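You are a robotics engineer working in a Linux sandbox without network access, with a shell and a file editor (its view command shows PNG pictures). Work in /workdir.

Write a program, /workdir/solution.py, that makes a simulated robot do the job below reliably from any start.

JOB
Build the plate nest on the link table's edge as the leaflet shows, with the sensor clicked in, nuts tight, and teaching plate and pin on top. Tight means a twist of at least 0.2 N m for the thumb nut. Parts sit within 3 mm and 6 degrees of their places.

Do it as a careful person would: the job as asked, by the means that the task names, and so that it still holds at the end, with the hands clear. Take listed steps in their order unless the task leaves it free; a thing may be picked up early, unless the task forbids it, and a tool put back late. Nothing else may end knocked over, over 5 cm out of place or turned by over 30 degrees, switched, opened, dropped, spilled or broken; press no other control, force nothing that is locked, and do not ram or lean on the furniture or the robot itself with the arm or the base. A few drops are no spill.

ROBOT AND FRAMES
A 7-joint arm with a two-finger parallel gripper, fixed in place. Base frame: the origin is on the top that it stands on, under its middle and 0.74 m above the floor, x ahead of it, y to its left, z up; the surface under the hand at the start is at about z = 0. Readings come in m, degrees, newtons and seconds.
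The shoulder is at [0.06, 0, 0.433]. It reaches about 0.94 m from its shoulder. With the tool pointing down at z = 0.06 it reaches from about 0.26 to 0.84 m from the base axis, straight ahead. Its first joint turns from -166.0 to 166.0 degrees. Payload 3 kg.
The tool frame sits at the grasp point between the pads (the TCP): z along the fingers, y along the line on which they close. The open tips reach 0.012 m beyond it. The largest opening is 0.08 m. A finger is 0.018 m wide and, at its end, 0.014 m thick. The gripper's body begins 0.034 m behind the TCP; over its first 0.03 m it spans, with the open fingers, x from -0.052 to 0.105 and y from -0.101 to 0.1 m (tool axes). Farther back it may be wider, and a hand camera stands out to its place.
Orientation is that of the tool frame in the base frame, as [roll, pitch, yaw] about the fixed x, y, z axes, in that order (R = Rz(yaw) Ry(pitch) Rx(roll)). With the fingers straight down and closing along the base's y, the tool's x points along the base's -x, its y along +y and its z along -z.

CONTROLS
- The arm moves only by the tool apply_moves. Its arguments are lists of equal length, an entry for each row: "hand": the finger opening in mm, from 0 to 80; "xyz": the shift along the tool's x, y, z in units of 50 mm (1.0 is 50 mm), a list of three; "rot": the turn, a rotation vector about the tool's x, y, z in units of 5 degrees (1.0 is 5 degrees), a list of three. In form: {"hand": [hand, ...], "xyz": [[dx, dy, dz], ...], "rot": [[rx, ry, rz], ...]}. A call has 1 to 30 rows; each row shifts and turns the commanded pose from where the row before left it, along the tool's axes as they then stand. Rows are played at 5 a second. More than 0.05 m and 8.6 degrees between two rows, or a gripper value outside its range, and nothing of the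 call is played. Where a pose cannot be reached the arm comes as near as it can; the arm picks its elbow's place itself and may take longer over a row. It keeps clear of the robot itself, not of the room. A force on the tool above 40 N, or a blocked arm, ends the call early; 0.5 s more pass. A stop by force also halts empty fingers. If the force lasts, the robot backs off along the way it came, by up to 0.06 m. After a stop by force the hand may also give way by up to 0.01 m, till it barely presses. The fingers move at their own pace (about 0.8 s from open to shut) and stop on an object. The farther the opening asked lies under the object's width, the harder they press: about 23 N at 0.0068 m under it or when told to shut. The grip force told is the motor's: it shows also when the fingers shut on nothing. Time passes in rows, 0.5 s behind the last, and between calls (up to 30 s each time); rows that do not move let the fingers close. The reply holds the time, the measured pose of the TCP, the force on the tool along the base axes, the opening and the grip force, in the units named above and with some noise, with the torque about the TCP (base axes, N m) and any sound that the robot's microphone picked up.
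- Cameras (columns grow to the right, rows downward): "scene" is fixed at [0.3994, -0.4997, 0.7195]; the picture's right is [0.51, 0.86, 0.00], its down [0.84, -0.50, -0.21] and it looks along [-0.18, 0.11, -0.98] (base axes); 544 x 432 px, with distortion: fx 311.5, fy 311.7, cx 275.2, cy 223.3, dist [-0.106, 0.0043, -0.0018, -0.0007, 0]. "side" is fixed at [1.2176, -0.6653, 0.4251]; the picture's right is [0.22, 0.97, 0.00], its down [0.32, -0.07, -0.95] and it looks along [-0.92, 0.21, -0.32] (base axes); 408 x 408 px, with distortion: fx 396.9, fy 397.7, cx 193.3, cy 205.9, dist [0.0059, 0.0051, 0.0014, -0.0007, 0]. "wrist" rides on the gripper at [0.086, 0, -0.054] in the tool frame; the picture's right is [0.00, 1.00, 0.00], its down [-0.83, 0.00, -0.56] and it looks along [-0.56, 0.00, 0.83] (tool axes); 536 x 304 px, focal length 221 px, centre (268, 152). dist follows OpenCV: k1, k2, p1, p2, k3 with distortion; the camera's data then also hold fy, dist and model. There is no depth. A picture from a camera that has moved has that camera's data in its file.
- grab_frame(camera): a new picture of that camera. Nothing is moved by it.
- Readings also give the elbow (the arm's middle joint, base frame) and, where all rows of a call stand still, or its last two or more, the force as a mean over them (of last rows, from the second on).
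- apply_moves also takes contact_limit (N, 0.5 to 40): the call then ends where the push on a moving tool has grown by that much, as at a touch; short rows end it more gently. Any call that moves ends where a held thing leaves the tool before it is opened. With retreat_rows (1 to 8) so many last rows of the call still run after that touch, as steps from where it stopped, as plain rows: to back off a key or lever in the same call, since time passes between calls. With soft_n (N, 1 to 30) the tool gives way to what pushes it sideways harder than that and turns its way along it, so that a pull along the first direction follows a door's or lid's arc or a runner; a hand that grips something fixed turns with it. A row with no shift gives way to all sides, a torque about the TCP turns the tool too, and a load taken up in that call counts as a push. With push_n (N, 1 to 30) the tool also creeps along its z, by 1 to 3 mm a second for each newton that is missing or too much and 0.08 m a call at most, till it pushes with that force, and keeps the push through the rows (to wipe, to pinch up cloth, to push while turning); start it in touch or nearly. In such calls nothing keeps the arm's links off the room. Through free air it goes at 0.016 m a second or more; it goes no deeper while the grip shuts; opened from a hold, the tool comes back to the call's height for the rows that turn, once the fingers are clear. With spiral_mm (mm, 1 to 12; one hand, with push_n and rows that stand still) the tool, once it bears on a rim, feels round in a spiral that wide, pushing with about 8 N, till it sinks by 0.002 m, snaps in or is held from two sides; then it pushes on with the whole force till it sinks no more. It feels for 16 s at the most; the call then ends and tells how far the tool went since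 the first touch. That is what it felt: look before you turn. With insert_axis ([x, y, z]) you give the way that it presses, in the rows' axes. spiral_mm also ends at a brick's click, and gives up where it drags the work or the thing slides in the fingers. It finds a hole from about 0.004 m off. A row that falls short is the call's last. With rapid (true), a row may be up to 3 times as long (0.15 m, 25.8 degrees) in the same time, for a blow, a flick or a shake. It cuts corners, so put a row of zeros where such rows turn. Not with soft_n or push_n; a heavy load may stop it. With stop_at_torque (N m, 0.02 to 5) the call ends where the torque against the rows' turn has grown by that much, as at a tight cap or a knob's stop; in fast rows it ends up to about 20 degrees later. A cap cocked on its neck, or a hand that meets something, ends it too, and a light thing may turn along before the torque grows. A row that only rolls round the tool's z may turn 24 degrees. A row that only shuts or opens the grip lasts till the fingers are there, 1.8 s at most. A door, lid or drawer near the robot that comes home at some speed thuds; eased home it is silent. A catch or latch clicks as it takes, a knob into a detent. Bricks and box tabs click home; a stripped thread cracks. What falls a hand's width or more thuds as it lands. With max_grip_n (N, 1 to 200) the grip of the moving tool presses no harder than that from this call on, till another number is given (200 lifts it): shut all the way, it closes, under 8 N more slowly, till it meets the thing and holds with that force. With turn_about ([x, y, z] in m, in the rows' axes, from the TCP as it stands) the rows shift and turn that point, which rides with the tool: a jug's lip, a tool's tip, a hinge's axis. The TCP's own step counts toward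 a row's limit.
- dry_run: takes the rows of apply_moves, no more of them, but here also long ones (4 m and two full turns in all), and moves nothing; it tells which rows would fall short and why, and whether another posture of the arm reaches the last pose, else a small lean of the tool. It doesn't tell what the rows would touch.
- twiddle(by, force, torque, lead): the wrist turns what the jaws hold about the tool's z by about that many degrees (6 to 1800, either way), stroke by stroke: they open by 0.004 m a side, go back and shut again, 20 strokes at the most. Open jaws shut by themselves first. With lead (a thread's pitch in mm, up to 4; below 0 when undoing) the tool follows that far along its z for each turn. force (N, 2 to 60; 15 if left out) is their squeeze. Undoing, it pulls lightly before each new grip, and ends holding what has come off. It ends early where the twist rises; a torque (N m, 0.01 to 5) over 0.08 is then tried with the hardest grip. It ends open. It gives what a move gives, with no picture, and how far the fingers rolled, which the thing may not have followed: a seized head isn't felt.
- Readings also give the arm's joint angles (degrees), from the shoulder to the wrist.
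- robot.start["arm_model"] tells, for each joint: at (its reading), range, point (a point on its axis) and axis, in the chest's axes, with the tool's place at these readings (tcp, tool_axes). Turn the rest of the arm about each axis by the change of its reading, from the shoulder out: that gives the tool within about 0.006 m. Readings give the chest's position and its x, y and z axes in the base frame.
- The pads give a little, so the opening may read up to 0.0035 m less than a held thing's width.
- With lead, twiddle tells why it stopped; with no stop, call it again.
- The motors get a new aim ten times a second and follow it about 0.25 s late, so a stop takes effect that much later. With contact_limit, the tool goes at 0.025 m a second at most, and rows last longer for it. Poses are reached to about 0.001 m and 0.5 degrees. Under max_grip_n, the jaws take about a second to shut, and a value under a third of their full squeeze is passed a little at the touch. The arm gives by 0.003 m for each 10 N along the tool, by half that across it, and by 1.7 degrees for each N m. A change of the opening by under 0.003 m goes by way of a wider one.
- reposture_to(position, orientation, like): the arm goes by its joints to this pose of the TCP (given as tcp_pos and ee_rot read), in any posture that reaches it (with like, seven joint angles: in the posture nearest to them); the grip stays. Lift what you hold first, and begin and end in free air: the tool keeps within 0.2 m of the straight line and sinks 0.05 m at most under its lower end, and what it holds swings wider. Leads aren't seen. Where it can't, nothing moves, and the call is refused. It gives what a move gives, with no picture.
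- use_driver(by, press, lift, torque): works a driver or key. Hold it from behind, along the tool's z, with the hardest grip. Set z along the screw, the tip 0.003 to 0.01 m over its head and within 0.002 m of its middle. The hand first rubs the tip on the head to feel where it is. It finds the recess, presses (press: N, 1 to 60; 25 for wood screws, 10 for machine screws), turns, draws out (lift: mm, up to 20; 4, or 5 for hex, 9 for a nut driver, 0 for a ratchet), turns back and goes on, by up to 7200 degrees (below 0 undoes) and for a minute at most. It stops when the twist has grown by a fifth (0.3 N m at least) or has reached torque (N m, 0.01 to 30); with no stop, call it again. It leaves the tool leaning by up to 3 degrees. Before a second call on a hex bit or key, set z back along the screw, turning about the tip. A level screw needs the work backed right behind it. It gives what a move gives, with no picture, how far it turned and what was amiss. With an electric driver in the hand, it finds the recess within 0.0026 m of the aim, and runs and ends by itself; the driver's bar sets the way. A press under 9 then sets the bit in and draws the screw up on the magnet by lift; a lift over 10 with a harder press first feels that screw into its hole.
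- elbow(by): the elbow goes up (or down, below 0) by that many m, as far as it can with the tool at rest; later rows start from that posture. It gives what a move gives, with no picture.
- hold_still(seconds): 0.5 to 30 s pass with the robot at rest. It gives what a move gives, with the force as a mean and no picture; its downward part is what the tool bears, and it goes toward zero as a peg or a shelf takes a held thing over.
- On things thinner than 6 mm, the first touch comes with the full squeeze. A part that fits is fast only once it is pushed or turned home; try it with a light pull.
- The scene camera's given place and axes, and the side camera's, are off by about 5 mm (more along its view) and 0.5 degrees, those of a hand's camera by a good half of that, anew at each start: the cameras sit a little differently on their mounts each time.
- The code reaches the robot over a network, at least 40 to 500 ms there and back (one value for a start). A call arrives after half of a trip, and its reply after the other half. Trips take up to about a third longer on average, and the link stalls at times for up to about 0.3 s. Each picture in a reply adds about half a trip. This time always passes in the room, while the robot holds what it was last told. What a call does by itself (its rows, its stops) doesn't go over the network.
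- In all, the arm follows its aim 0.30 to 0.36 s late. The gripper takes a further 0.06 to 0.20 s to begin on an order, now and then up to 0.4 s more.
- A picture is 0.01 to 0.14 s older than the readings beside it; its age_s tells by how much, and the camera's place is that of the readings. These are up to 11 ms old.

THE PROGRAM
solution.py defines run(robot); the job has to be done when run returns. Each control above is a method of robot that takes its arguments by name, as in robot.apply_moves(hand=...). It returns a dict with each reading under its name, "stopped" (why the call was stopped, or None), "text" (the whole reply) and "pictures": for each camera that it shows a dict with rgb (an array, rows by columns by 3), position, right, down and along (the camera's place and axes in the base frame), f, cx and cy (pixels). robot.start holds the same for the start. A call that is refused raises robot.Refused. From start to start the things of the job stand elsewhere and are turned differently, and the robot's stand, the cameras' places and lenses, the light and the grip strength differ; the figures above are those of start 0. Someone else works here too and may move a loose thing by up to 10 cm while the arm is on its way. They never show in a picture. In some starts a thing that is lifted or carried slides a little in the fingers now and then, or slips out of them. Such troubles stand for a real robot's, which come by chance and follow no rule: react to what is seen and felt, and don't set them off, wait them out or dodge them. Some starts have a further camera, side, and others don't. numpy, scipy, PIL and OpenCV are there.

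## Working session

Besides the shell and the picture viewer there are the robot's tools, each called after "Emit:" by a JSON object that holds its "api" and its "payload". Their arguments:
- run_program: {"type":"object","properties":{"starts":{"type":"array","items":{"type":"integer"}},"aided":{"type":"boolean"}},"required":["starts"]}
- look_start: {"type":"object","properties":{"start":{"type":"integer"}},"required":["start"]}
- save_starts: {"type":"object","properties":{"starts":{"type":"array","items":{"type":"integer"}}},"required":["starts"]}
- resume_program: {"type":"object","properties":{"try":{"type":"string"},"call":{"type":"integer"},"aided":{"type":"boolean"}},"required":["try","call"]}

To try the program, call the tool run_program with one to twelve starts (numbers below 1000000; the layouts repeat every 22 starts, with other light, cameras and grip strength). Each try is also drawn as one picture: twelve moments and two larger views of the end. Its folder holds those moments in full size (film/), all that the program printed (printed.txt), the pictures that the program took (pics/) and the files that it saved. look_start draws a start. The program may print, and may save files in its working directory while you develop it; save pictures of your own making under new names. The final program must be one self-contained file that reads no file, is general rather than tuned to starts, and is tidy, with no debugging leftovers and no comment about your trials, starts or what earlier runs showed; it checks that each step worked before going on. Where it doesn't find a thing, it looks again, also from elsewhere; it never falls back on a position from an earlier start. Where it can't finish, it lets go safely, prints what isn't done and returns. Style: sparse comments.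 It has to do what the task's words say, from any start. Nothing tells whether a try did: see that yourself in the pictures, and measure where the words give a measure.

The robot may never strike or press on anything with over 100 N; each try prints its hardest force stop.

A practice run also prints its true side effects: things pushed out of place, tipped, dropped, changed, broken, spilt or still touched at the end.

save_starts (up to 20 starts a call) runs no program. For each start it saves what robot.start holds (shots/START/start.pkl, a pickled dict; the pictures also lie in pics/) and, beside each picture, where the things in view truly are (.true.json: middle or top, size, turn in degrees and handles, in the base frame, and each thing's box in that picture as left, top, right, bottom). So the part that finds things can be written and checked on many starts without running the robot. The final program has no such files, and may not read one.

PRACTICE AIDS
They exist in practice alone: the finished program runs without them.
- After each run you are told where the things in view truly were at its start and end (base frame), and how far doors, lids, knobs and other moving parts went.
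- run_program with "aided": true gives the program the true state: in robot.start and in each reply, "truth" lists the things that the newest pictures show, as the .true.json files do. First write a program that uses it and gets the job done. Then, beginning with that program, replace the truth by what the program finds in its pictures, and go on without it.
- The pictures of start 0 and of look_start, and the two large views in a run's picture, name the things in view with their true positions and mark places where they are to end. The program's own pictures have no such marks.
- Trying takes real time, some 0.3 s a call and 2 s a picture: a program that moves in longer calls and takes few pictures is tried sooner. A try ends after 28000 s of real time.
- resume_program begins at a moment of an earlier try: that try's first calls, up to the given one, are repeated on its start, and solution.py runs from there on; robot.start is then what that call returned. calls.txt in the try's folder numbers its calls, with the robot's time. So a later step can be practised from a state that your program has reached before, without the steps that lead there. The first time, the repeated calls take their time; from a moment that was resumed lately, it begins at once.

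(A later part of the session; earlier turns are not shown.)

```bash
cd /workdir && cat src/i_build.py
```

```text
# ---------------------------------------------------------------- building

PITCH = 1 * MM / (2 * np.pi)
TIGHT, ENOUGH = 0.28, 0.23  # N m; a weak grip slips before the first


def loose(part):
    """The further leeway of a part that leans on something."""
    return leeway_of(0, 0, 2, 3, 3, 0) * (part.slant(part.pose) > 0.5 * DEG)


class Builder(Explorer):
    def __init__(self, robot):
        super().__init__(robot)
        self.named = {part.name: part for part in self.scene.parts}
        self.tight, self.parted = set(), set()

    def seat(self, part):
        """The thing that a part goes onto, and the part's place in that thing's frame."""
        rank = [other for other in self.scene.parts if other.kind == part.kind].index(part)
        if part.kind == 'guide':
            i, j = CORNERS[rank]
            socket = shift(i * GUIDE_X * MM, j * GUIDE_Y * MM, -2 * MM)
            return self.named['deck'], socket @ turn(z=np.arctan2(j, i) - 45 * DEG)
        if part.kind == 'nut':
            height = DECK_Z if part in self.tight else THREAD_Z
            return self.scene.link, shift(SIDES[rank] * STUD_X * MM, 0, height * MM)
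        if part.kind == 'plate':
            return self.named['deck'], shift(z=31.2 * MM)
        if part.kind == 'pin':
            return self.named['plate'], shift(z=10.8 * MM)
        return self.scene.link, shift(z={'sensor': LINK_Z, 'spacer': BRACKET_Z, 'deck': DECK_Z - 10}[part.kind] * MM)

    def goal(self, part):
        base, local = self.seat(part)
        return (base.pose if base.seated or base is self.scene.link else self.goal(base)) @ local

    def planner(self, part, *absent):
        return Planner(self.scene, self.arm.model, part, self.scene.known(part, *absent))

    def planner_in_turn(self, part, tidied=False):
        """A planner that sees the parts before this one in their places; unless tidied, also where they lie now."""
        earlier = [other for other in self.scene.parts[:self.scene.parts.index(part)] if not other.seated]
        things = self.scene.known(part, *earlier * tidied) + [other.at(self.goal(other)) for other in earlier]
        return Planner(self.scene, self.arm.model, part, things)

    def forget(self, part):
        self.last_seen[part], part.pose, part.seated = part.centre, None, False

    def lose(self, part, reason):
        self.forget(part)
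        raise Trouble(f'the {part} {reason}')

    def miss(self, part, grasp, reason):
        self.scene.bumps.append(grasp.tool)
        self.views = []
        self.lose(part, reason)

    def find(self, part):
        """Looks for a part, first in its seat if it was last seen near there."""
        last, goal = self.last_seen.get(part), self.goal(part)
        if last is not None and part is self.undone()[0] and np.linalg.norm((last - goal[:3, 3])[:2]) < 0.04:
            part.pose = goal
            fit = self.look_closer(part) and self.seat_fit(part, leeway_of(3, 3, 3, 4, 4, 4))
            note('in seat?', fit)
            there = bool(fit) and fit.edge > 0.36 and fit.present
            part.seated = there and part.kind != 'sensor' and self.home(part, fit)
            part.pose = goal if part.seated else fit.pose if there else None
        found = self.survey([part], self.scene.link.centre if last is None else last, 0.12, fallen=True)
        self.last_seen.pop(part, None)
        return found

    def neighbours(self, part):
        """The loose parts close to a part, the nearest first."""
        apart = {t: distance(t.pose, part.pose) for t in self.scene.known(part) if t in self.scene.parts}
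        return sorted((t for t in apart if apart[t] < 0.15 and not t.seated), key=apart.get)

    def look_again(self, part):
        """Corrects the places of a part and its loose neighbours by a new picture; tells how far the part was off."""
        earlier = [] if part.standing(part.pose) else self.scene.nearest(self.views, part.centre)[:2]
        self.views = []
        views, before = [self.look()], part.pose

        def nearby(thing):
            moves = disc(8 * MM, 2 * MM)
            return search(thing, [thing.pose], moves, 2 * MM, views, self.scene.known(thing), LYING + loose(thing))

        for thing in self.neighbours(part):
            if views[0].shows(apply(thing.pose, thing.spots), self.scene.known(thing)).mean() > 0.8:
                fit = nearby(thing)
                thing.pose = fit.pose if fit.present and fit.edge > 0.35 else thing.pose
                if fit.gone:
                    note('GONE', thing, fit)
                    self.forget(thing)
        others, leeway = self.scene.known(part), LYING + loose(part)
        fits = [nearby(part), polish(part, before, views, others, leeway)]
        if max(fit.edge for fit in fits) < 0.27:
            elsewhere = self.scene.fits(part, views, False)
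            fits += [fit for fit in elsewhere if fit.edge > 0.35 and self.scene.room_for(part, fit.pose)]
        fit = max(fits, key=lambda fit: (fit.present, fit.score))
        if earlier:
            joints = [polish(part, pose, earlier + views, others, leeway, spread=3) for pose in (before, fit.pose)]
            joint = max(joints, key=lambda joint: joint.score)
            if judge(part, joint.pose, views, others)[0] > 0.7 * fit.edge:
                fit, self.views = joint, earlier + views
        note('hover', part, fit, len(self.views), ((fit.pose - before)[:3, 3] / MM).round(1))
        if not fit.present:
            self.scene.letdowns.append((part.kind, part.centre))
            self.lose(part, 'is not where it was')
        part.pose = fit.pose
        return part.pose @ inverse(before)

    def holding(self):
        return self.arm.gap > self.held.width - 6

    def check_hold(self):
        if not self.holding():
            raise Trouble(f'the {self.held} has left the fingers')

    def close_in(self, part, grasp, cost):
        """Gets the fingers round a part, provided that the grasp still has a finite cost after a close look."""
        arm = self.arm
        self.travel(grasp.tool @ grasp.approach[0], grasp.opening, grasp.like)
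        planned, grasp.tool = grasp.tool, self.look_again(part) @ grasp.tool
        if distance(planned, grasp.tool) > 5 * MM or angle_between(planned, grasp.tool) > 20 * DEG \
                or cost(self.planner(part), grasp) == np.inf:
            raise Replan
        free = arm.play([grasp.tool @ grasp.approach[1], grasp.tool, grasp.tool], grasp.opening, contact_limit=6)
        if not free and distance(arm.pose, grasp.tool) > 2.5 * MM:
            self.miss(part, grasp, 'could not be got at')
        view, others = self.look(), self.scene.known(part)
        fit = polish(part, part.pose, self.views, others, leeway_of(2, 2, 0.6, 0.01, 0.01, 3) + loose(part))
        note('at', part, fit, ((fit.pose - part.pose)[:3, 3] / MM).round(1), 'arm', ((inverse(grasp.tool) @ arm.pose)[:3, 3] / MM).round(1))
        best = best_way_round(part, fit, self.views, others, LYING + loose(part), 0.06)
        newest = Fit(part, best.pose, [view], others)
        if not best.present or (newest.gone and newest.pixels > 150):
            self.views = [view]
            self.lose(part, 'is not between the fingers')
        part.pose = best.pose
        if best is not fit:
            note('other way', best)
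            raise Trouble(f'the {part} lies another way round')

    def grab(self, part, grasp, cost):
        arm = self.arm
        self.close_in(part, grasp, cost)
        if not arm.play([arm.aim] * 2, 0) or abs(arm.gap - grasp.width + 0.5) > 3.5:
            note('gap', arm.gap)
            arm.grip(max(grasp.opening, arm.gap + 3))
            self.miss(part, grasp, 'was missed')
        note('gap', round(arm.gap, 1), arm.reading['finger_force'])
        seen, middle = shift(y=grasp.offset) @ inverse(arm.pose) @ part.pose, apply(grasp.grip, part.shape.centre)
        swing = about(middle, turn(y=rotvec(seen @ inverse(grasp.grip))[1]))
        part.grip = shift(*(apply(seen, part.shape.centre) - middle) * (1, 0, 1)) @ swing @ grasp.grip
        self.held, self.views, part.seated, part.width = part, [], False, grasp.width

    def take(self, part, grasp):
        self.grab(part, grasp, Planner.taking)
        start = raised(self.arm.aim, 2 * MM)
        out = shift(*grasp.exit) @ start
        self.move([start, out, raised(out, 0.05)], step=0.02, contact_limit=15)
        self.check_hold()

    def check_grip(self, view):
        """Finds how the held part sits in the fingers; it may have slid down or swung."""
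        part, tool, others = self.held, self.arm.pose, self.scene.known(self.held)
        self.check_hold()
        firm, steps = leeway_of(1, 1, 0.5, 1, 1, 1.5), np.arange(-12, 13, 2) * MM
        swings = [tool @ turn(y=angle * DEG) @ part.grip for angle in range(-24, 25, 4)]
        sags = grid([0], [0], np.arange(-15, -1, 1.5) * MM)
        fits = [(0.0, polish(part, part.pose, [view], others, firm)),
                (0.06, search(part, [part.pose], sags, 1.5 * MM, [view], others, firm)),
                (0.17, search(part, swings, grid(steps, [0], steps) @ tool[:3, :3].T, 2 * MM, [view], others,
                              leeway_of(3, 0.7, 3, 1, 5, 1.5), tool[:3, :3]))]
        fit = fits[np.argmax([fit.edge - handicap for handicap, fit in fits])][1]
        note('grip', 'SLID' * (fit is not fits[0][1]), *[f'e{f.edge:.2f} {twist_of(inverse(tool) @ f.pose, part.grip, part)}' for _, f in fits])
        part.pose, part.grip = fit.pose, inverse(tool) @ fit.pose

    def let_go(self, part):
        arm = self.arm
        self.held, self.views = None, []
        self.scene.give_berth(wide=True)
        part.pose = arm.pose @ part.grip
        self.move([arm.aim], part.width + 8)
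        self.retreat(raised(arm.aim, 2 * MM), 0.055)

    def retreat(self, clear, length):
        if not self.arm.play([clear, backed(clear, length)], step=0.02):
            self.back_off()

    def set_down(self, part, goal):
        self.travel(raised(goal @ inverse(part.grip), 0.03))
        self.check_grip(self.look())
        tool, early = goal @ inverse(part.grip), 3 * MM + 0.1 * part.shape.radius
        self.move([raised(tool, 0.02), raised(tool, early + 3 * MM)], contact_limit=5)
        self.arm.play([raised(tool, -3 * MM)], step=1.5 * MM, contact_limit=2.5)
        note('down', ((self.arm.pose - tool)[:3, 3] / MM).round(1))
        self.check_hold()
        if self.arm.pose[2, 3] > tool[2, 3] + early:
            raise Trouble(f'the {part} did not come down on the table')
        self.let_go(part)
        part.pose = goal
        if part.slant(goal) > 2 * DEG:
            self.forget(part)
        elif not upright(goal):
            self.look_closer(part)

    def line_up(self, part, goal):
        """Brings the held part just over its seat, by one picture of both; gives the tool's pose when it is in."""
        base, entry = self.seat(part)[0], ENTRY[part.kind] * MM
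        self.travel(raised(goal @ inverse(part.grip), entry + 0.02))
        for _ in range(3):
            view, expected = self.look(), goal @ inverse(part.grip)
            self.check_grip(view)
            seen = polish(base, base.pose, [view], self.scene.known(base), leeway_of(1.2, 1.2, 1, 0.2, 0.2, 1))
            tool = seen.pose @ inverse(base.pose) @ goal @ inverse(part.grip)
            note('base', base, seen, ((seen.pose - base.pose)[:3, 3] / MM).round(1))
            if distance(tool, expected) < 2.5 * MM and angle_between(tool, expected) < 3 * DEG:
                break
            if self.planner(part).leaving(part, goal, entry) == np.inf:
                raise Trouble(f'the {part} sits awry in the fingers')
            self.move([raised(tool, entry + 0.012)] * 3, contact_limit=6)
        self.move([raised(tool, entry + 6 * MM), raised(tool, entry + 2.5 * MM)], step=6 * MM)
        return tool

    def insert(self, part, goal):
        arm, tool = self.arm, self.line_up(part, goal)
        arm.sounds = []
        for _ in range(4):
            before = arm.pose[2, 3]
            arm.press(7 if part.kind == 'nut' else 11, spiral_mm=4)
            short = arm.pose[2, 3] - tool[2, 3]
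            note('press', ((arm.pose - tool)[:3, 3] / MM).round(1), arm.sounds)
            self.check_hold()
            if short < 2.2 * MM or before - arm.pose[2, 3] < 1.5 * MM:
                break
        if short > 3 * MM and not (part.kind == 'sensor' and 'snap' in arm.sounds[-1:]):
            raise Trouble(f'the {part} does not go in')
        if part.kind == 'sensor' and not self.clicked():
            raise Trouble('the sensor does not click in')
        self.let_go(part)
        part.pose = self.goal(part)
        self.check_seat(part)

    def clicked(self):
        """Whether the sensor was heard to snap in, or else holds against a light pull."""
        arm = self.arm
        if 'snap' not in arm.sounds[-1:]:
            arm.press(22)
            arm.play([raised(arm.aim, 1.5 * MM)] * 3)
        if 'snap' in arm.sounds[-1:]:
            return True
        holds = not arm.play([raised(arm.aim, 5 * MM)], step=0.5 * MM, contact_limit=2.5)
        arm.press(11)
        return holds or 'snap' in arm.sounds[-1:]

    def seat_fit(self, part, leeway):
        """How the part sits in its seat, or on the way down to it."""
        others, goal = self.scene.known(part), self.goal(part)
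        moves = grid([0], [0], np.arange(3, ENTRY[part.kind] + 5, 1.5) * MM)
        down = polish(part, goal, self.views, others, leeway_of(0.7, 0.7, 1, 1.5, 1.5, 2))
        proud = search(part, [goal], moves, 1.5 * MM, self.views, others, leeway)
        note('seat', part, down, ((down.pose - goal)[:3, 3] / MM).round(1), round(angle_between(down.pose, goal) / DEG, 1), f'proud e{proud.edge:.2f}', ((proud.pose - goal)[:3, 3] / MM).round(1))
        return best_way_round(part, proud if down.edge < 0.65 * proud.edge else down, self.views, others, leeway,
                              0.1 if part.kind == 'nut' else 0.05)

    def home(self, part, fit):
        goal = self.goal(part)
        off = (fit.pose - goal)[:3, 3]
        plain = fit.edge > (0.14 if part.colour == 'steel' else 0.24)
        return plain and max(np.hypot(*off[:2]), off[2]) < 2.5 * MM and angle_between(fit.pose, goal) < 4.5 * DEG

    def check_seat(self, part, afresh=False):
        """Looks whether the part is in its place; in doubt, also from other sides."""
        part.pose = self.goal(part)
        overhead = unit(self.lens.camera(self.arm.pose)[:3, 3] - part.centre)[2] > 0.55
        for attempt in range(3):
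            if (overhead and not afresh and not attempt) or not self.look_closer(part):
                self.look()
            fit = self.seat_fit(part, leeway_of(1, 1, 3, 2, 2, 2))
            part.seated = self.home(part, fit)
            if part.seated:
                return
        if fit.edge < 0.3:
            self.lose(part, 'is not in its place')
        part.pose = fit.pose
        raise Trouble(f'the {part} is not right down in its place')

    def tighten(self, nut):
        """Spins a nut down its stud in strokes, slowly for the last turn, then step by step up to the torque."""
        arm, link = self.arm, self.scene.link
        seat = link.pose @ shift(*self.seat(nut)[1][:2, 3], DECK_Z * MM)
        yaw, stroke = self.planner(nut).stroke(seat)
        if stroke < 40 * DEG:
            raise Hopeless('there is no room to turn the nuts')
        left = max(nut.pose[2, 3] - seat[2, 3], 0)

        def tool(angle):
            return tool_pose(seat[:3, 3] + (NUT_GRIP + max(left, 0)) * UP, yaw - angle)

        self.travel(raised(tool(0), 0.035), NUT_OPEN + 4)
        self.move([tool(0)] * 2, contact_limit=6)
        angle, stalls, strains = 0.0, 0, 0
        while left > -4 * MM and stalls < 30:
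            if angle > stroke - 5 * DEG:
                self.move([arm.aim], NUT_OPEN)
                self.move([tool(angle)])
                arm.roll(-angle, 0, 23 * DEG)
                angle = 0.0
            if arm.opening:
                self.move([arm.aim], 0)
                if abs(arm.gap - HOLDS['nut'].width) > 4:
                    self.move([arm.aim], NUT_OPEN)
                    self.lose(nut, 'is not on its stud')
            before = arm.aim
            if stalls:
                step = 4 * DEG
                arm.roll(step, 0, 2.5 * DEG)
            else:
                fast = left > 1 * MM
                step = min(stroke - angle, (left - 0.9 * MM) / PITCH if fast else 140 * DEG)
                if not arm.roll(step, PITCH * step, (23 if fast else 5) * DEG, stop_at_torque=0.12):
                    step, stalls = (rotvec(inverse(before) @ arm.aim)[2] + 0.3) % (2 * np.pi) - 0.3, -3
            angle, left, torque = angle + step, left - PITCH * step, arm.reading['wrist_torque'][2]
            note('turn', round(step / DEG), f'left {left / MM:.1f}', torque, ((arm.pose - tool(angle))[:3, 3] / MM).round(1), arm.reading['ft_force'], arm.reading.get('heard', ''))
            nut.pose = raised(seat, max(left, 0))
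            strains += torque > 0.19
            if torque >= np.interp(strains, (4, 12), (TIGHT, ENOUGH)):
                break
            stalls = stalls + 1 if stalls < 0 or torque > 0.09 else 0
        self.move([arm.aim], NUT_OPEN + 4)
        self.move([raised(arm.aim, 0.05)], step=0.02)
        self.views = []
        self.tight.add(nut)
        try:
            self.check_seat(nut)
            if torque < ENOUGH:
                raise Trouble(f'the {nut} does not get tight')
        except Trouble:
            self.tight.remove(nut)
            nut.seated = nut.pose is not None
            raise

    def reach_for(self, part, tool):
        """Shuts the fingers short of a pose by the part, and corrects that pose by a close look."""
        self.travel(backed(tool, HOVER), 30)
        corrected = self.look_again(part) @ tool
        if distance(corrected, tool) > 4 * MM:
            raise Replan
        self.move([self.arm.aim], 0)
        return corrected

    def leave(self, part, moved):
        """Takes the fingertips away from a part that they have moved."""
        part.pose, self.views = shift(*moved[:2, 3]) @ part.pose, []
        self.forget(part)
        self.retreat(shift(*-2 * MM * unit(moved[:3, 3])) @ raised(self.arm.aim, 5 * MM), HOVER)

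    def slide(self, part, tool, way):
        """Draws a part along the table under a fingertip."""
        arm, tool = self.arm, self.reach_for(part, tool)
        self.move([raised(tool, 0.02), raised(tool, 6 * MM)], contact_limit=5)
        arm.play([raised(tool, -4 * MM)], step=1.5 * MM, contact_limit=3)
        arm.press(8, way * min(1, 0.1 / np.linalg.norm(way)))
        note('slid', ((arm.pose - tool)[:3, 3] / MM).round(1), (way / MM).round())
        self.leave(part, arm.pose - tool)

    def nip(self, part, grasp, way):
        """Draws a part along the table in a light pinch."""
        arm = self.arm
        self.close_in(part, grasp, Planner.reaching)
        drop = min(3 * MM - apply(part.pose, part.shape.corners)[:, 2].min(), 0)
        if arm.play([arm.aim] * 4, 0, max_grip_n=7) and arm.gap > 3:
            there = shift(*way) @ raised(arm.aim, 0.5 * MM)
            arm.play([there, raised(there, drop)], step=0.01, contact_limit=8)
        note('nipped', arm.gap, ((arm.pose - grasp.tool)[:3, 3] / MM).round(1), (way / MM).round())
        arm.grip(min(arm.gap + 12, grasp.opening), max_grip_n=200)
        self.leave(part, arm.pose - grasp.tool)

    def push(self, part, tool, way):
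        arm, tool = self.arm, self.reach_for(part, tool)
        if arm.play([backed(tool, 0.03), backed(tool, 0.01), tool], contact_limit=5):
            arm.play([shift(*way) @ tool], step=5 * MM, contact_limit=8)
        note('pushed', ((arm.pose - tool)[:3, 3] / MM).round(1), (way / MM).round())
        self.leave(part, arm.pose - tool)

    def drag(self, part, grasp, moves):
        """Draws a part along the table by a corner."""
        self.grab(part, grasp, Planner.reaching)
        start = raised(self.arm.aim, 0.5 * MM)
        self.arm.play([move @ start for move in moves[::-2][::-1]])
        note('dragged', self.arm.gap, self.arm.reading['ft_force'])
        self.let_go(part)
        self.look_again(part)

    def bring_out(self, part, direct=np.inf):
        """Moves a part to where it will be handy, if that is safer than the direct way; tells whether it did."""
        now, later, seat = self.planner(part), self.planner_in_turn(part), self.goal(part)
        plan = now.to_stopover(part.pose, np.eye(4), later, seat, min(direct - 2.5, 14))
        if direct == np.inf and not upright(part.pose):
            for rest in part.sides(part.pose) + list(filter(upside_down, part.rests)) * bool(upside_down(part.pose)):
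                plan = plan if plan.grasp else now.to_stopover(part.pose, rest, later, seat, 14)
        drag = now.drag(part.pose, later, seat) if min(direct, plan.cost) > 9 else None
        note('OUT', part, round(plan.cost, 1), plan.grasp and (plan.grasp.tows, plan.grasp.family[2:], plan.grasp.offset), drag and ('drag', drag[0].family, twist_of(drag[1][-1] @ part.pose, part.pose, part)))
        if drag:
            self.drag(part, *drag)
        elif plan.grasp:
            self.take(part, plan.grasp)
            self.set_down(part, plan.goal)
        return bool(drag or plan.grasp)

    def nudge(self, part):
        """Shifts a part that cannot be lifted from where it is; tells whether it did."""
        now, later = self.planner(part), self.planner_in_turn(part)
        slide = functools.partial(now.slide, seat=self.goal(part))
        for act, plan in ((self.slide, slide), (self.nip, now.nip), (self.push, now.push)):
            steps = plan(part.pose, later)
            note('NUDGE', part, act.__name__, steps and (round(lean(getattr(steps[0], 'tool', steps[0]))), (steps[1] / MM).round()))
            if steps:
                act(part, *steps)
                return True
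        return False

    def make_room(self, part, any_one=False):
        """Moves the loose neighbour that keeps the hand from a part, or any one; tells whether it did."""
        for other in [other for other in self.neighbours(part) if (part, other) not in self.parted][:3]:
            if (any_one or self.planner(part, other).takes(part.pose)) and self.bring_out(other):
                self.parted.add((part, other))
                return True
        return False

    def clear_way(self):
        """Parts that would be hard to take in their turn are moved out before the nest stands in the way."""
        for part in self.scene.parts[2:]:
            if part.pose is not None and not part.seated:
                direct = self.planner_in_turn(part, tidied=True).to_seat(part.pose, self.goal(part)).cost
                if direct > 6.5 and not self.bring_out(part, direct) and direct == np.inf:
                    if self.make_room(part):
                        self.bring_out(part)
                    else:
                        self.nudge(part)

    def advance(self, part):
        """One step towards having the part in its place."""
        if part.seated:
            return self.tighten(part)
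        if part.pose is None:
            if not self.find(part):
                raise Hopeless(f'the {part} is nowhere to be seen')
            return None
        plan = self.planner(part).to_seat(part.pose, self.goal(part))
        note('PLAN', part, round(plan.cost, 1), plan.grasp and (plan.grasp.family[2:], plan.grasp.offset))
        if plan.cost > 7 and self.bring_out(part, plan.cost):
            return None
        if plan.grasp:
            self.take(part, plan.grasp)
            return self.insert(part, plan.goal)
        if self.make_room(part):
            return None
        if self.scene.wide:
            return self.scene.give_berth(wide=False)
        if self.nudge(part) or self.make_room(part, any_one=True):
            return None
        self.scene.letdowns.append((part.kind, part.centre))
        return self.lose(part, 'cannot be reached')

    def back_off(self):
        """Gets the hand, and what it still holds, into free space."""
        arm, part = self.arm, self.held
        if part:
            part.pose = arm.pose @ part.grip
            if not self.holding():
                self.held, self.views = None, []
                self.forget(part)
        for _ in range(4):
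            if self.room().margin(arm.pose, arm.gap, self.held) > 13 * MM:
                break
            arm.play([raised(arm.aim, 0.025) if self.held else backed(arm.aim, 0.025)], step=0.0125)

    def put_away(self):
        """Sets the held part down in the open."""
        part = self.held
        planner = self.planner(part)
        for rest in part.rests:
            for stop, _ in planner.stopovers(self.arm.pose[:3, 3], rest):
                cost, goal = planner.best_leaving(part, stop, 0)
                if cost < 7:
                    return self.set_down(part, goal)
        raise Hopeless(f'there is no place to set the {part} down')

    def deliver(self, again):
        """For a part still in hand after a trouble: to its seat once more if it is due, else onto the table."""
        part = self.held
        self.check_grip(self.look())
        cost, goal = self.planner(part).best_leaving(part, self.goal(part), ENTRY[part.kind] * MM)
        if again and part is self.undone()[0] and part.width == HOLDS[part.kind].width and cost < 9:
            self.insert(part, goal)
        else:
            self.put_away()
            if part.kind == 'plate' and part is self.undone()[0]:
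                self.review_guides()

    def review_guides(self):
        for guide in self.scene.parts:
            if guide.kind == 'guide':
                self.views = []
                self.check_seat(guide, afresh=True)

    def undone(self):
        return [part for part in self.scene.parts if not part.seated or (part.kind == 'nut' and part not in self.tight)]

    def build(self):
        self.explore()
        self.work(False)

    def work(self, cleared):
        tries = collections.Counter()
        while self.undone():
            part = self.undone()[0]
            tries[part] += 1
            self.patience = PATIENCE if tries[part] == 1 else self.patience
            if tries[part] > 30:
                raise Hopeless(f'the {part} could not be fitted')
            checkpoint(self)
            try:
                if self.held:
                    self.deliver(tries[part] % 3)
                elif set(self.last_seen) - {part}:
                    self.find(next(lost for lost in self.last_seen if lost is not part))
                elif not cleared:
                    self.clear_way()
                    cleared = True
                else:
                    self.advance(part)
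            except Replan:
                continue
            except Trouble as trouble:
                print(f'Trying again: {trouble}.')
                note('TROUBLE', trouble)
                self.back_off()

    def withdraw(self):
        """Sets down what the hand still holds, in the open or else straight below, and gets the hand clear."""
        arm, self.patience = self.arm, PATIENCE
        self.back_off()
        try:
            if self.held:
                self.put_away()
        except (Hopeless, Trouble, self.robot.Refused):
            if self.held and self.holding():
                arm.play([raised(arm.aim, -arm.aim[2, 3])], contact_limit=3)
                arm.grip(arm.gap + 8)
            self.held = None
        self.back_off()
        arm.play([raised(arm.aim, 0.06)], step=0.02)


def run(robot):
    builder = Builder(robot)
    try:
        builder.build()
    except (Hopeless, Trouble, robot.Refused) as reason:
        print(f'Stopping: {reason}.')
    builder.withdraw()
    undone = builder.undone()
    print('Not done: ' + ', '.join(map(str, undone)) if undone else 'The plate nest is built.')
```

```bash
cd /workdir && cat src/g_look.py src/f_room.py
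```

```text
# ---------------------------------------------------------------- moving about and looking

PATIENCE = 100  # pictures for one part


class Trouble(Exception):
    """A step went wrong and has to be begun afresh."""


class Replan(Exception):
    """Things do not lie quite as the plan had them."""


class Hopeless(Exception):
    """The job cannot be finished."""


class Explorer:
    """Moves the hand through free space and keeps the scene up to date from its pictures."""

    def __init__(self, robot):
        self.robot, self.arm, self.lens, self.scene = robot, Arm(robot), Lens(), Scene()
        self.optics = robot.start['pictures']['wrist']
        self.overview = View(robot.start['pictures']['scene'], Lens(), self.arm.pose, self.arm.gap, fixed=True)
        self.scene.add_table(self.overview)
        self.views, self.held, self.last_seen, self.patience = [], None, {}, PATIENCE

    def room(self, *but):
        return Room(self.scene.known(self.held, *but), self.arm.model)

    def floor(self):
        """Until the tall things are known the hand stays above them."""
        return 0.33 if self.scene.leaflet.pose is None or self.scene.link.pose is None else 0.0

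    def travel(self, goal, opening=None, like=None):
        arm = self.arm
        opening = arm.opening if opening is None else opening
        width = arm.gap if self.held else max(opening, arm.gap)
        route = self.room().route(arm.pose, arm.joints, goal, width, self.held, self.floor(), like)
        self.scene.dead_ends.append(goal)
        if route is None:
            raise Trouble('there is no free way for the arm')
        rise, swings = route
        if distance(rise, arm.pose) > 2 * MM or opening != arm.opening:
            self.move([rise], opening)
        for pose, joints in swings:
            try:
                arm.reposture(pose, joints)
            except self.robot.Refused:
                between = [arm.model.forward(q)[0] for q in np.linspace(arm.joints, joints, 9)[1:-1]]
                arm.play(between + [pose] * 3, step=0.03)
            if arm.reading['stopped'] or distance(arm.pose, pose) > 0.02:
                arm.aim = arm.pose
                raise Trouble(arm.complaint())
        if distance(arm.aim, goal) > 0.1 * MM:
            self.move([goal] * 3)
        self.scene.dead_ends.clear()

    def move(self, poses, opening=None, **options):
        if not self.arm.play(poses, opening, **options):
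            raise Trouble(self.arm.complaint())

    def look(self):
        self.patience -= 1
        if self.patience < 0:
            raise Hopeless('more looking brings nothing')
        if self.held:
            self.held.pose = self.arm.pose @ self.held.grip
        picture = self.robot.grab_frame(camera='wrist')['pictures']['wrist']
        view = View(picture, self.lens, self.arm.pose, self.arm.gap + 2 * bool(self.held))
        self.views = self.views[-19:] + [view]
        return view

    def viewpoints(self, aim, ranges):
        """Sights of a point from all round."""
        for span, pitch, yaw in itertools.product(ranges, (30, 5), range(0, 360, 40)):
            camera = self.lens.camera(tool_pose((0, 0, 0), yaw * DEG, pitch * DEG))
            place = aim - span * unit(camera[:3, 2] - 0.12 * camera[:3, 1]) - camera[:3, 3]
            place[2] = max(place[2], self.floor())
            tool = tool_pose(place, yaw * DEG, pitch * DEG)
            yield Sight(self.optics, self.lens.camera(tool), tool, 80)

    def visit(self, sights, worth):
        """Takes a picture from the best of the sights that the arm can get to."""
        arm, room, options = self.arm, self.room(), []
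        for value, sight in sorted(((worth(s), s) for s in sights), key=lambda pair: -pair[0]):
            joints = room.posture(sight.tool) if value > 0 and room.hand_gap(sight.tool, 80) > 14 * MM else None
            if joints is not None:
                options.append((value / (1 + 0.08 * np.abs(joints - arm.joints).sum()), sight.tool))
            if len(options) == 8:
                break
        for _, tool in sorted(options, key=lambda option: -option[0]):
            if not self.scene.cut_off(tool) and room.route(arm.pose, arm.joints, tool, 80, None, self.floor()):
                self.travel(tool, 80)
                return self.look()
        return None

    def look_closer(self, thing):
        spots, others = apply(thing.pose, thing.spots), self.scene.known(thing)
        before = [unit(view.eye - thing.centre) for view in self.views if view.shows(spots, others).mean() > 0.5]

        def worth(sight):
            ray = sight.eye - thing.centre
            novelty = min([np.linalg.norm(unit(ray) - earlier) for earlier in before] + [0.6])
            return sight.shows(spots, others).mean() ** 2 * (0.2 + novelty) / np.linalg.norm(ray)

        span = 0.15 + 1.5 * thing.shape.radius
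        return self.visit(self.viewpoints(thing.centre, (span, span + 0.06)), worth)

    def look_further(self, centre, radius, span):
        """Looks at the stretch of table that has been seen least."""
        scene, shoulder = self.scene, self.arm.model.shoulder
        cells = disc(0.9, 0.03) + (shoulder[0], shoulder[1], 0.015)
        cells = cells[scene.inland(cells) > 0]
        for thing in scene.known():
            cells = cells[thing.bulk.depth(apply(inverse(thing.pose), cells)) > 3 * MM]
        tall = [t for t in scene.known() if t.shape.radius > 0.12]

        def seen(sight):
            return sight.shows(cells, tall) * (0.4 / np.linalg.norm(cells - sight.eye, axis=1)) ** 2

        need = np.exp(-1.5 * sum(map(seen, self.views), np.zeros(len(cells))))
        need /= 1 + (np.linalg.norm((cells - centre)[:, :2], axis=1) / radius) ** 4
        cells, need = cells[need > 0.03 * need.max()], need[need > 0.03 * need.max()]
        nearby = np.linalg.norm(cells[::3, None] - cells, axis=2) < 0.35 * span
        aims = distinct(cells[::3][np.argsort(-(nearby @ need))], 0.4 * span)[:3]
        sights = [sight for aim in aims for sight in self.viewpoints(aim, [span])]
        return self.visit(sights, lambda sight: need @ np.minimum(seen(sight), 1))

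    def locate(self, thing, fits, fallen):
        """Gives a thing the best place that the pictures offer, and tells how well it fits."""
        key = thing.kind, thing.colour
        if key not in fits:
            views = self.views + [self.overview] * (thing is self.scene.leaflet)
            fits[key] = self.scene.fits(thing, views, fallen, self.last_seen.get(thing))
        for fit in fits[key]:
            if fit.likely and self.scene.room_for(thing, fit.pose):
                thing.pose = fit.pose
                return fit
        return None

    def confirm(self, thing, fits, fallen):
        """Finds a thing; where the pictures leave a doubt it looks from nearer."""
        doubted = []
        for _ in range(4):
            thing.pose = None
            fit = self.locate(thing, fits, fallen)
            note(thing, fit)
            if fit is None or sum(distance(fit.pose, pose) < 0.012 for pose in doubted) > 1:
                return
            if fit.sure and (doubted or upright(fit.pose) and not fallen):
                return
            doubted.append(fit.pose)
            if self.look_closer(thing):
                fits.clear()
            elif fit.sure or thing not in self.scene.parts or (fallen and thing not in self.last_seen):
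                return
            elif fallen:
                self.scene.letdowns += [(thing.kind, thing.centre)] * 3
            else:
                break
        thing.pose = None

    def survey(self, things, centre, radius, fallen=False):
        """Looks over the table till these things are found, or more pictures bring nothing."""
        for count in range(14):
            fits = {}
            for thing in self.scene.missing():
                if thing in things and self.views:
                    self.confirm(thing, fits, thing in self.scene.parts and (fallen or count % 3 == 2))
            if all(thing.pose is not None for thing in things):
                return True
            wide = count % 4 == 3 if fallen else count < 6
            view = self.look_further(centre, radius * (1 + count / 6), 0.4 if wide or self.floor() else 0.23)
            if view:
                self.scene.add_table(view)
        return False

    def explore(self):
        scene, leaflet = self.scene, self.scene.leaflet
        guess = max(scene.link_fits([self.overview]), key=lambda fit: fit.score, default=None)
        centre = guess.pose[:3, 3] if guess and guess.likely else self.arm.pose[:3, 3]
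        note('guess', guess)
        if not self.survey([scene.link, leaflet], centre, 0.3):
            raise Trouble('the link table and the leaflet were not both found')
        self.calibrate()
        self.survey(scene.missing(), scene.link.centre, 0.42)
        leaflet.pose = polish(leaflet, leaflet.pose, self.views, scene.known(leaflet), LYING, spread=4).pose

    def calibrate(self):
        """Learns how the camera sits from pictures of the link table with only the last joint turned."""
        link, views, room = self.scene.link, [], self.room()
        place = apply(link.pose, (0, 0, 0.155))
        outward = np.arctan2(*(place - self.arm.model.shoulder)[1::-1])
        for roll in (-190, -100, -10, 80):
            tool = tool_pose(place, outward + (180 - roll) * DEG)
            if room.hand_gap(tool, 80) > 13 * MM and room.posture(tool) is not None:
                self.travel(tool, 80)
                views.append(self.look())
        for spread in (12, 20, 8):
            calibrate(self.lens, link, views, self.scene.known(link), spread)
            if Fit(link, link.pose, views, self.scene.known(link)).edge > 0.45:
                break
        for view in self.views:
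            view.place(self.lens.camera(view.tool))
        note('mount', (self.lens.mount[:3] / MM).round(2), (self.lens.mount[3:] / DEG).round(2), [Fit(link, link.pose, [view], self.scene.known(link)) for view in views])


# ---------------------------------------------------------------- free space

AMPLE = 20 * MM


class Room:
    """The space that the known things leave for the arm."""

    def __init__(self, things, model):
        self.things, self.model = things, model
        self.skins = [apply(t.pose, t.skin) for t in things]
        self.low = np.array([skin.min(0) - t.berth for skin, t in zip(self.skins, things)])
        self.high = np.array([skin.max(0) + t.berth for skin, t in zip(self.skins, things)])

    def _near(self, low, high):
        index = np.flatnonzero(np.all((self.low < high + AMPLE) & (self.high > low - AMPLE), axis=1))
        return [(self.things[i], self.skins[i]) for i in index]

    def gap(self, shape, pose):
        """The distance from a shape to the nearest thing, up to AMPLE."""
        corners, to_local, gap = apply(pose, shape.corners), inverse(pose), AMPLE
        for thing, skin in self._near(corners.min(0), corners.max(0)):
            local = to_local[:3, :3] @ skin.T + to_local[:3, 3:]
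            beyond = np.maximum(shape.low[:, None] - local, local - shape.high[:, None]).max(0)
            local = local[:, beyond < gap + thing.berth]
            if local.size:
                gap = min(gap, shape.depth(local.T).min() - thing.berth)
        return gap

    def hand_gap(self, tool, opening):
        """What is left between the hand and anything else; below 0 if it comes too near."""
        fingers = finger_shape(round(opening))
        if apply(tool, fingers.corners)[:, 2].min() < 0.5 * MM or apply(tool, HAND.corners)[:, 2].min() < 2.5 * MM:
            return -AMPLE
        gap = self.gap(fingers, tool) - 0.7 * MM
        return gap if gap < 0 else min(gap, self.gap(HAND, tool) - 3 * MM)

    def arm_clear(self, joints):
        centres, radii = self.model.links(joints)
        return np.all(centres[:, 2] > radii + 0.01) and all(
            np.all(t.bulk.depth(apply(inverse(t.pose), centres)) > radii)
            for t, _ in self._near((centres - radii[:, None]).min(0), (centres + radii[:, None]).max(0)))

    def posture(self, tool, seed=None, flip=0):
        """Joint angles that reach the pose with the arm clear, or None."""
        joints = self.model.reach(tool, flip) if seed is None else self.model.solve(tool, seed, slack=3.5 * DEG)
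        return joints if joints is not None and self.arm_clear(joints) else None

    def margin(self, tool, opening, load):
        gap = self.hand_gap(tool, opening)
        return gap if load is None or gap < 0 else min(gap, self.gap(load.shape, tool @ load.grip))

    def line_clear(self, start, end, opening, load):
        """Whether a straight move keeps its distance, as far as its ends allow."""
        count = int(distance(start, end) / 0.015) + 2
        margins = [self.margin(blend(start, end, i / count), opening, load) for i in range(count + 1)]
        return min(margins[1:-1]) > min(margins[0], margins[-1], 5 * MM) - 1 * MM

    def can_follow(self, joints, start, end):
        """Whether the arm can keep to a straight line from this posture on."""
        count = int(distance(start, end) / 0.06) + 1
        for i in range(1, count + 1):
            joints = self.model.solve(blend(start, end, i / count), joints, slack=3.5 * DEG)
            if joints is None:
                return False
        return True

    def swing_clear(self, start, end, opening, load, floor):
        count = int(np.abs(end - start) @ [0.8, 0.8, 0.6, 0.5, 0.25, 0.25, 0.15] / 0.025) + 1
        for i in sorted(range(count + 1), key=lambda i: abs(i - count / 2)):
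            joints = start + (end - start) * i / count
            tool = self.model.forward(joints)[0]
            if tool[2, 3] < floor or self.margin(tool, opening, load) < 12 * MM or not self.arm_clear(joints):
                return False
        return True

    def lifts(self, tool, height, opening, load, seed=None):
        """A pose at least that high, and its joint angles, that a straight line from the tool leads to."""
        outward = (tool[:3, 3] - self.model.shoulder) * (1, 1, 0)
        radius, rise = np.linalg.norm(outward), max(height - tool[2, 3], 0)
        ease = np.clip(np.clip(radius, 0.36, 0.7) - radius, -rise, rise) * unit(outward)
        moves = [np.zeros(3), ease, -0.8 * rise * tool[:3, 2] * (1, 1, 0)] + compass(0.7 * rise, 8 * (rise > 0.05))
        rolls = (0, 20, -20) if seed is not None and rise > 0.03 else (0,)
        for roll, move in itertools.product(rolls, moves):
            pose = shift(*move) @ raised(tool, rise) @ turn(z=roll * DEG)
            joints = self.posture(pose, seed) if self.margin(pose, opening, load) > 12 * MM else None
            if joints is not None and (not rise or self.line_clear(tool, pose, opening, load)):
                return pose, joints
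        return None

    def route(self, start, joints, goal, opening, load, floor, like=None):
        """The lowest way to the goal: where to rise to, and the postures to swing through from there."""
        for height in (0.0, 0.12, 0.15, 0.19, 0.24, 0.29, 0.34, 0.38):
            first = self.lifts(start, max(height, floor), opening, load, joints)
            last = first and self.lifts(goal, max(height, floor), opening, load, like)
            if last and self.can_follow(last[1], last[0], goal) \
                    and self.swing_clear(first[1], last[1], opening, load, max(floor - 0.025, 0.07)):
                swing = last[1] - first[1]
                hops = int(np.abs(swing) @ [1, 0.5, 1, 0.3, 0.2, 0.2, 0.1] / (75 * DEG)) + 1
                postures = [first[1] + swing * i / hops for i in range(1, hops)]
                return first[0], [(self.model.forward(q)[0], q) for q in postures] + [last]
        return None
```

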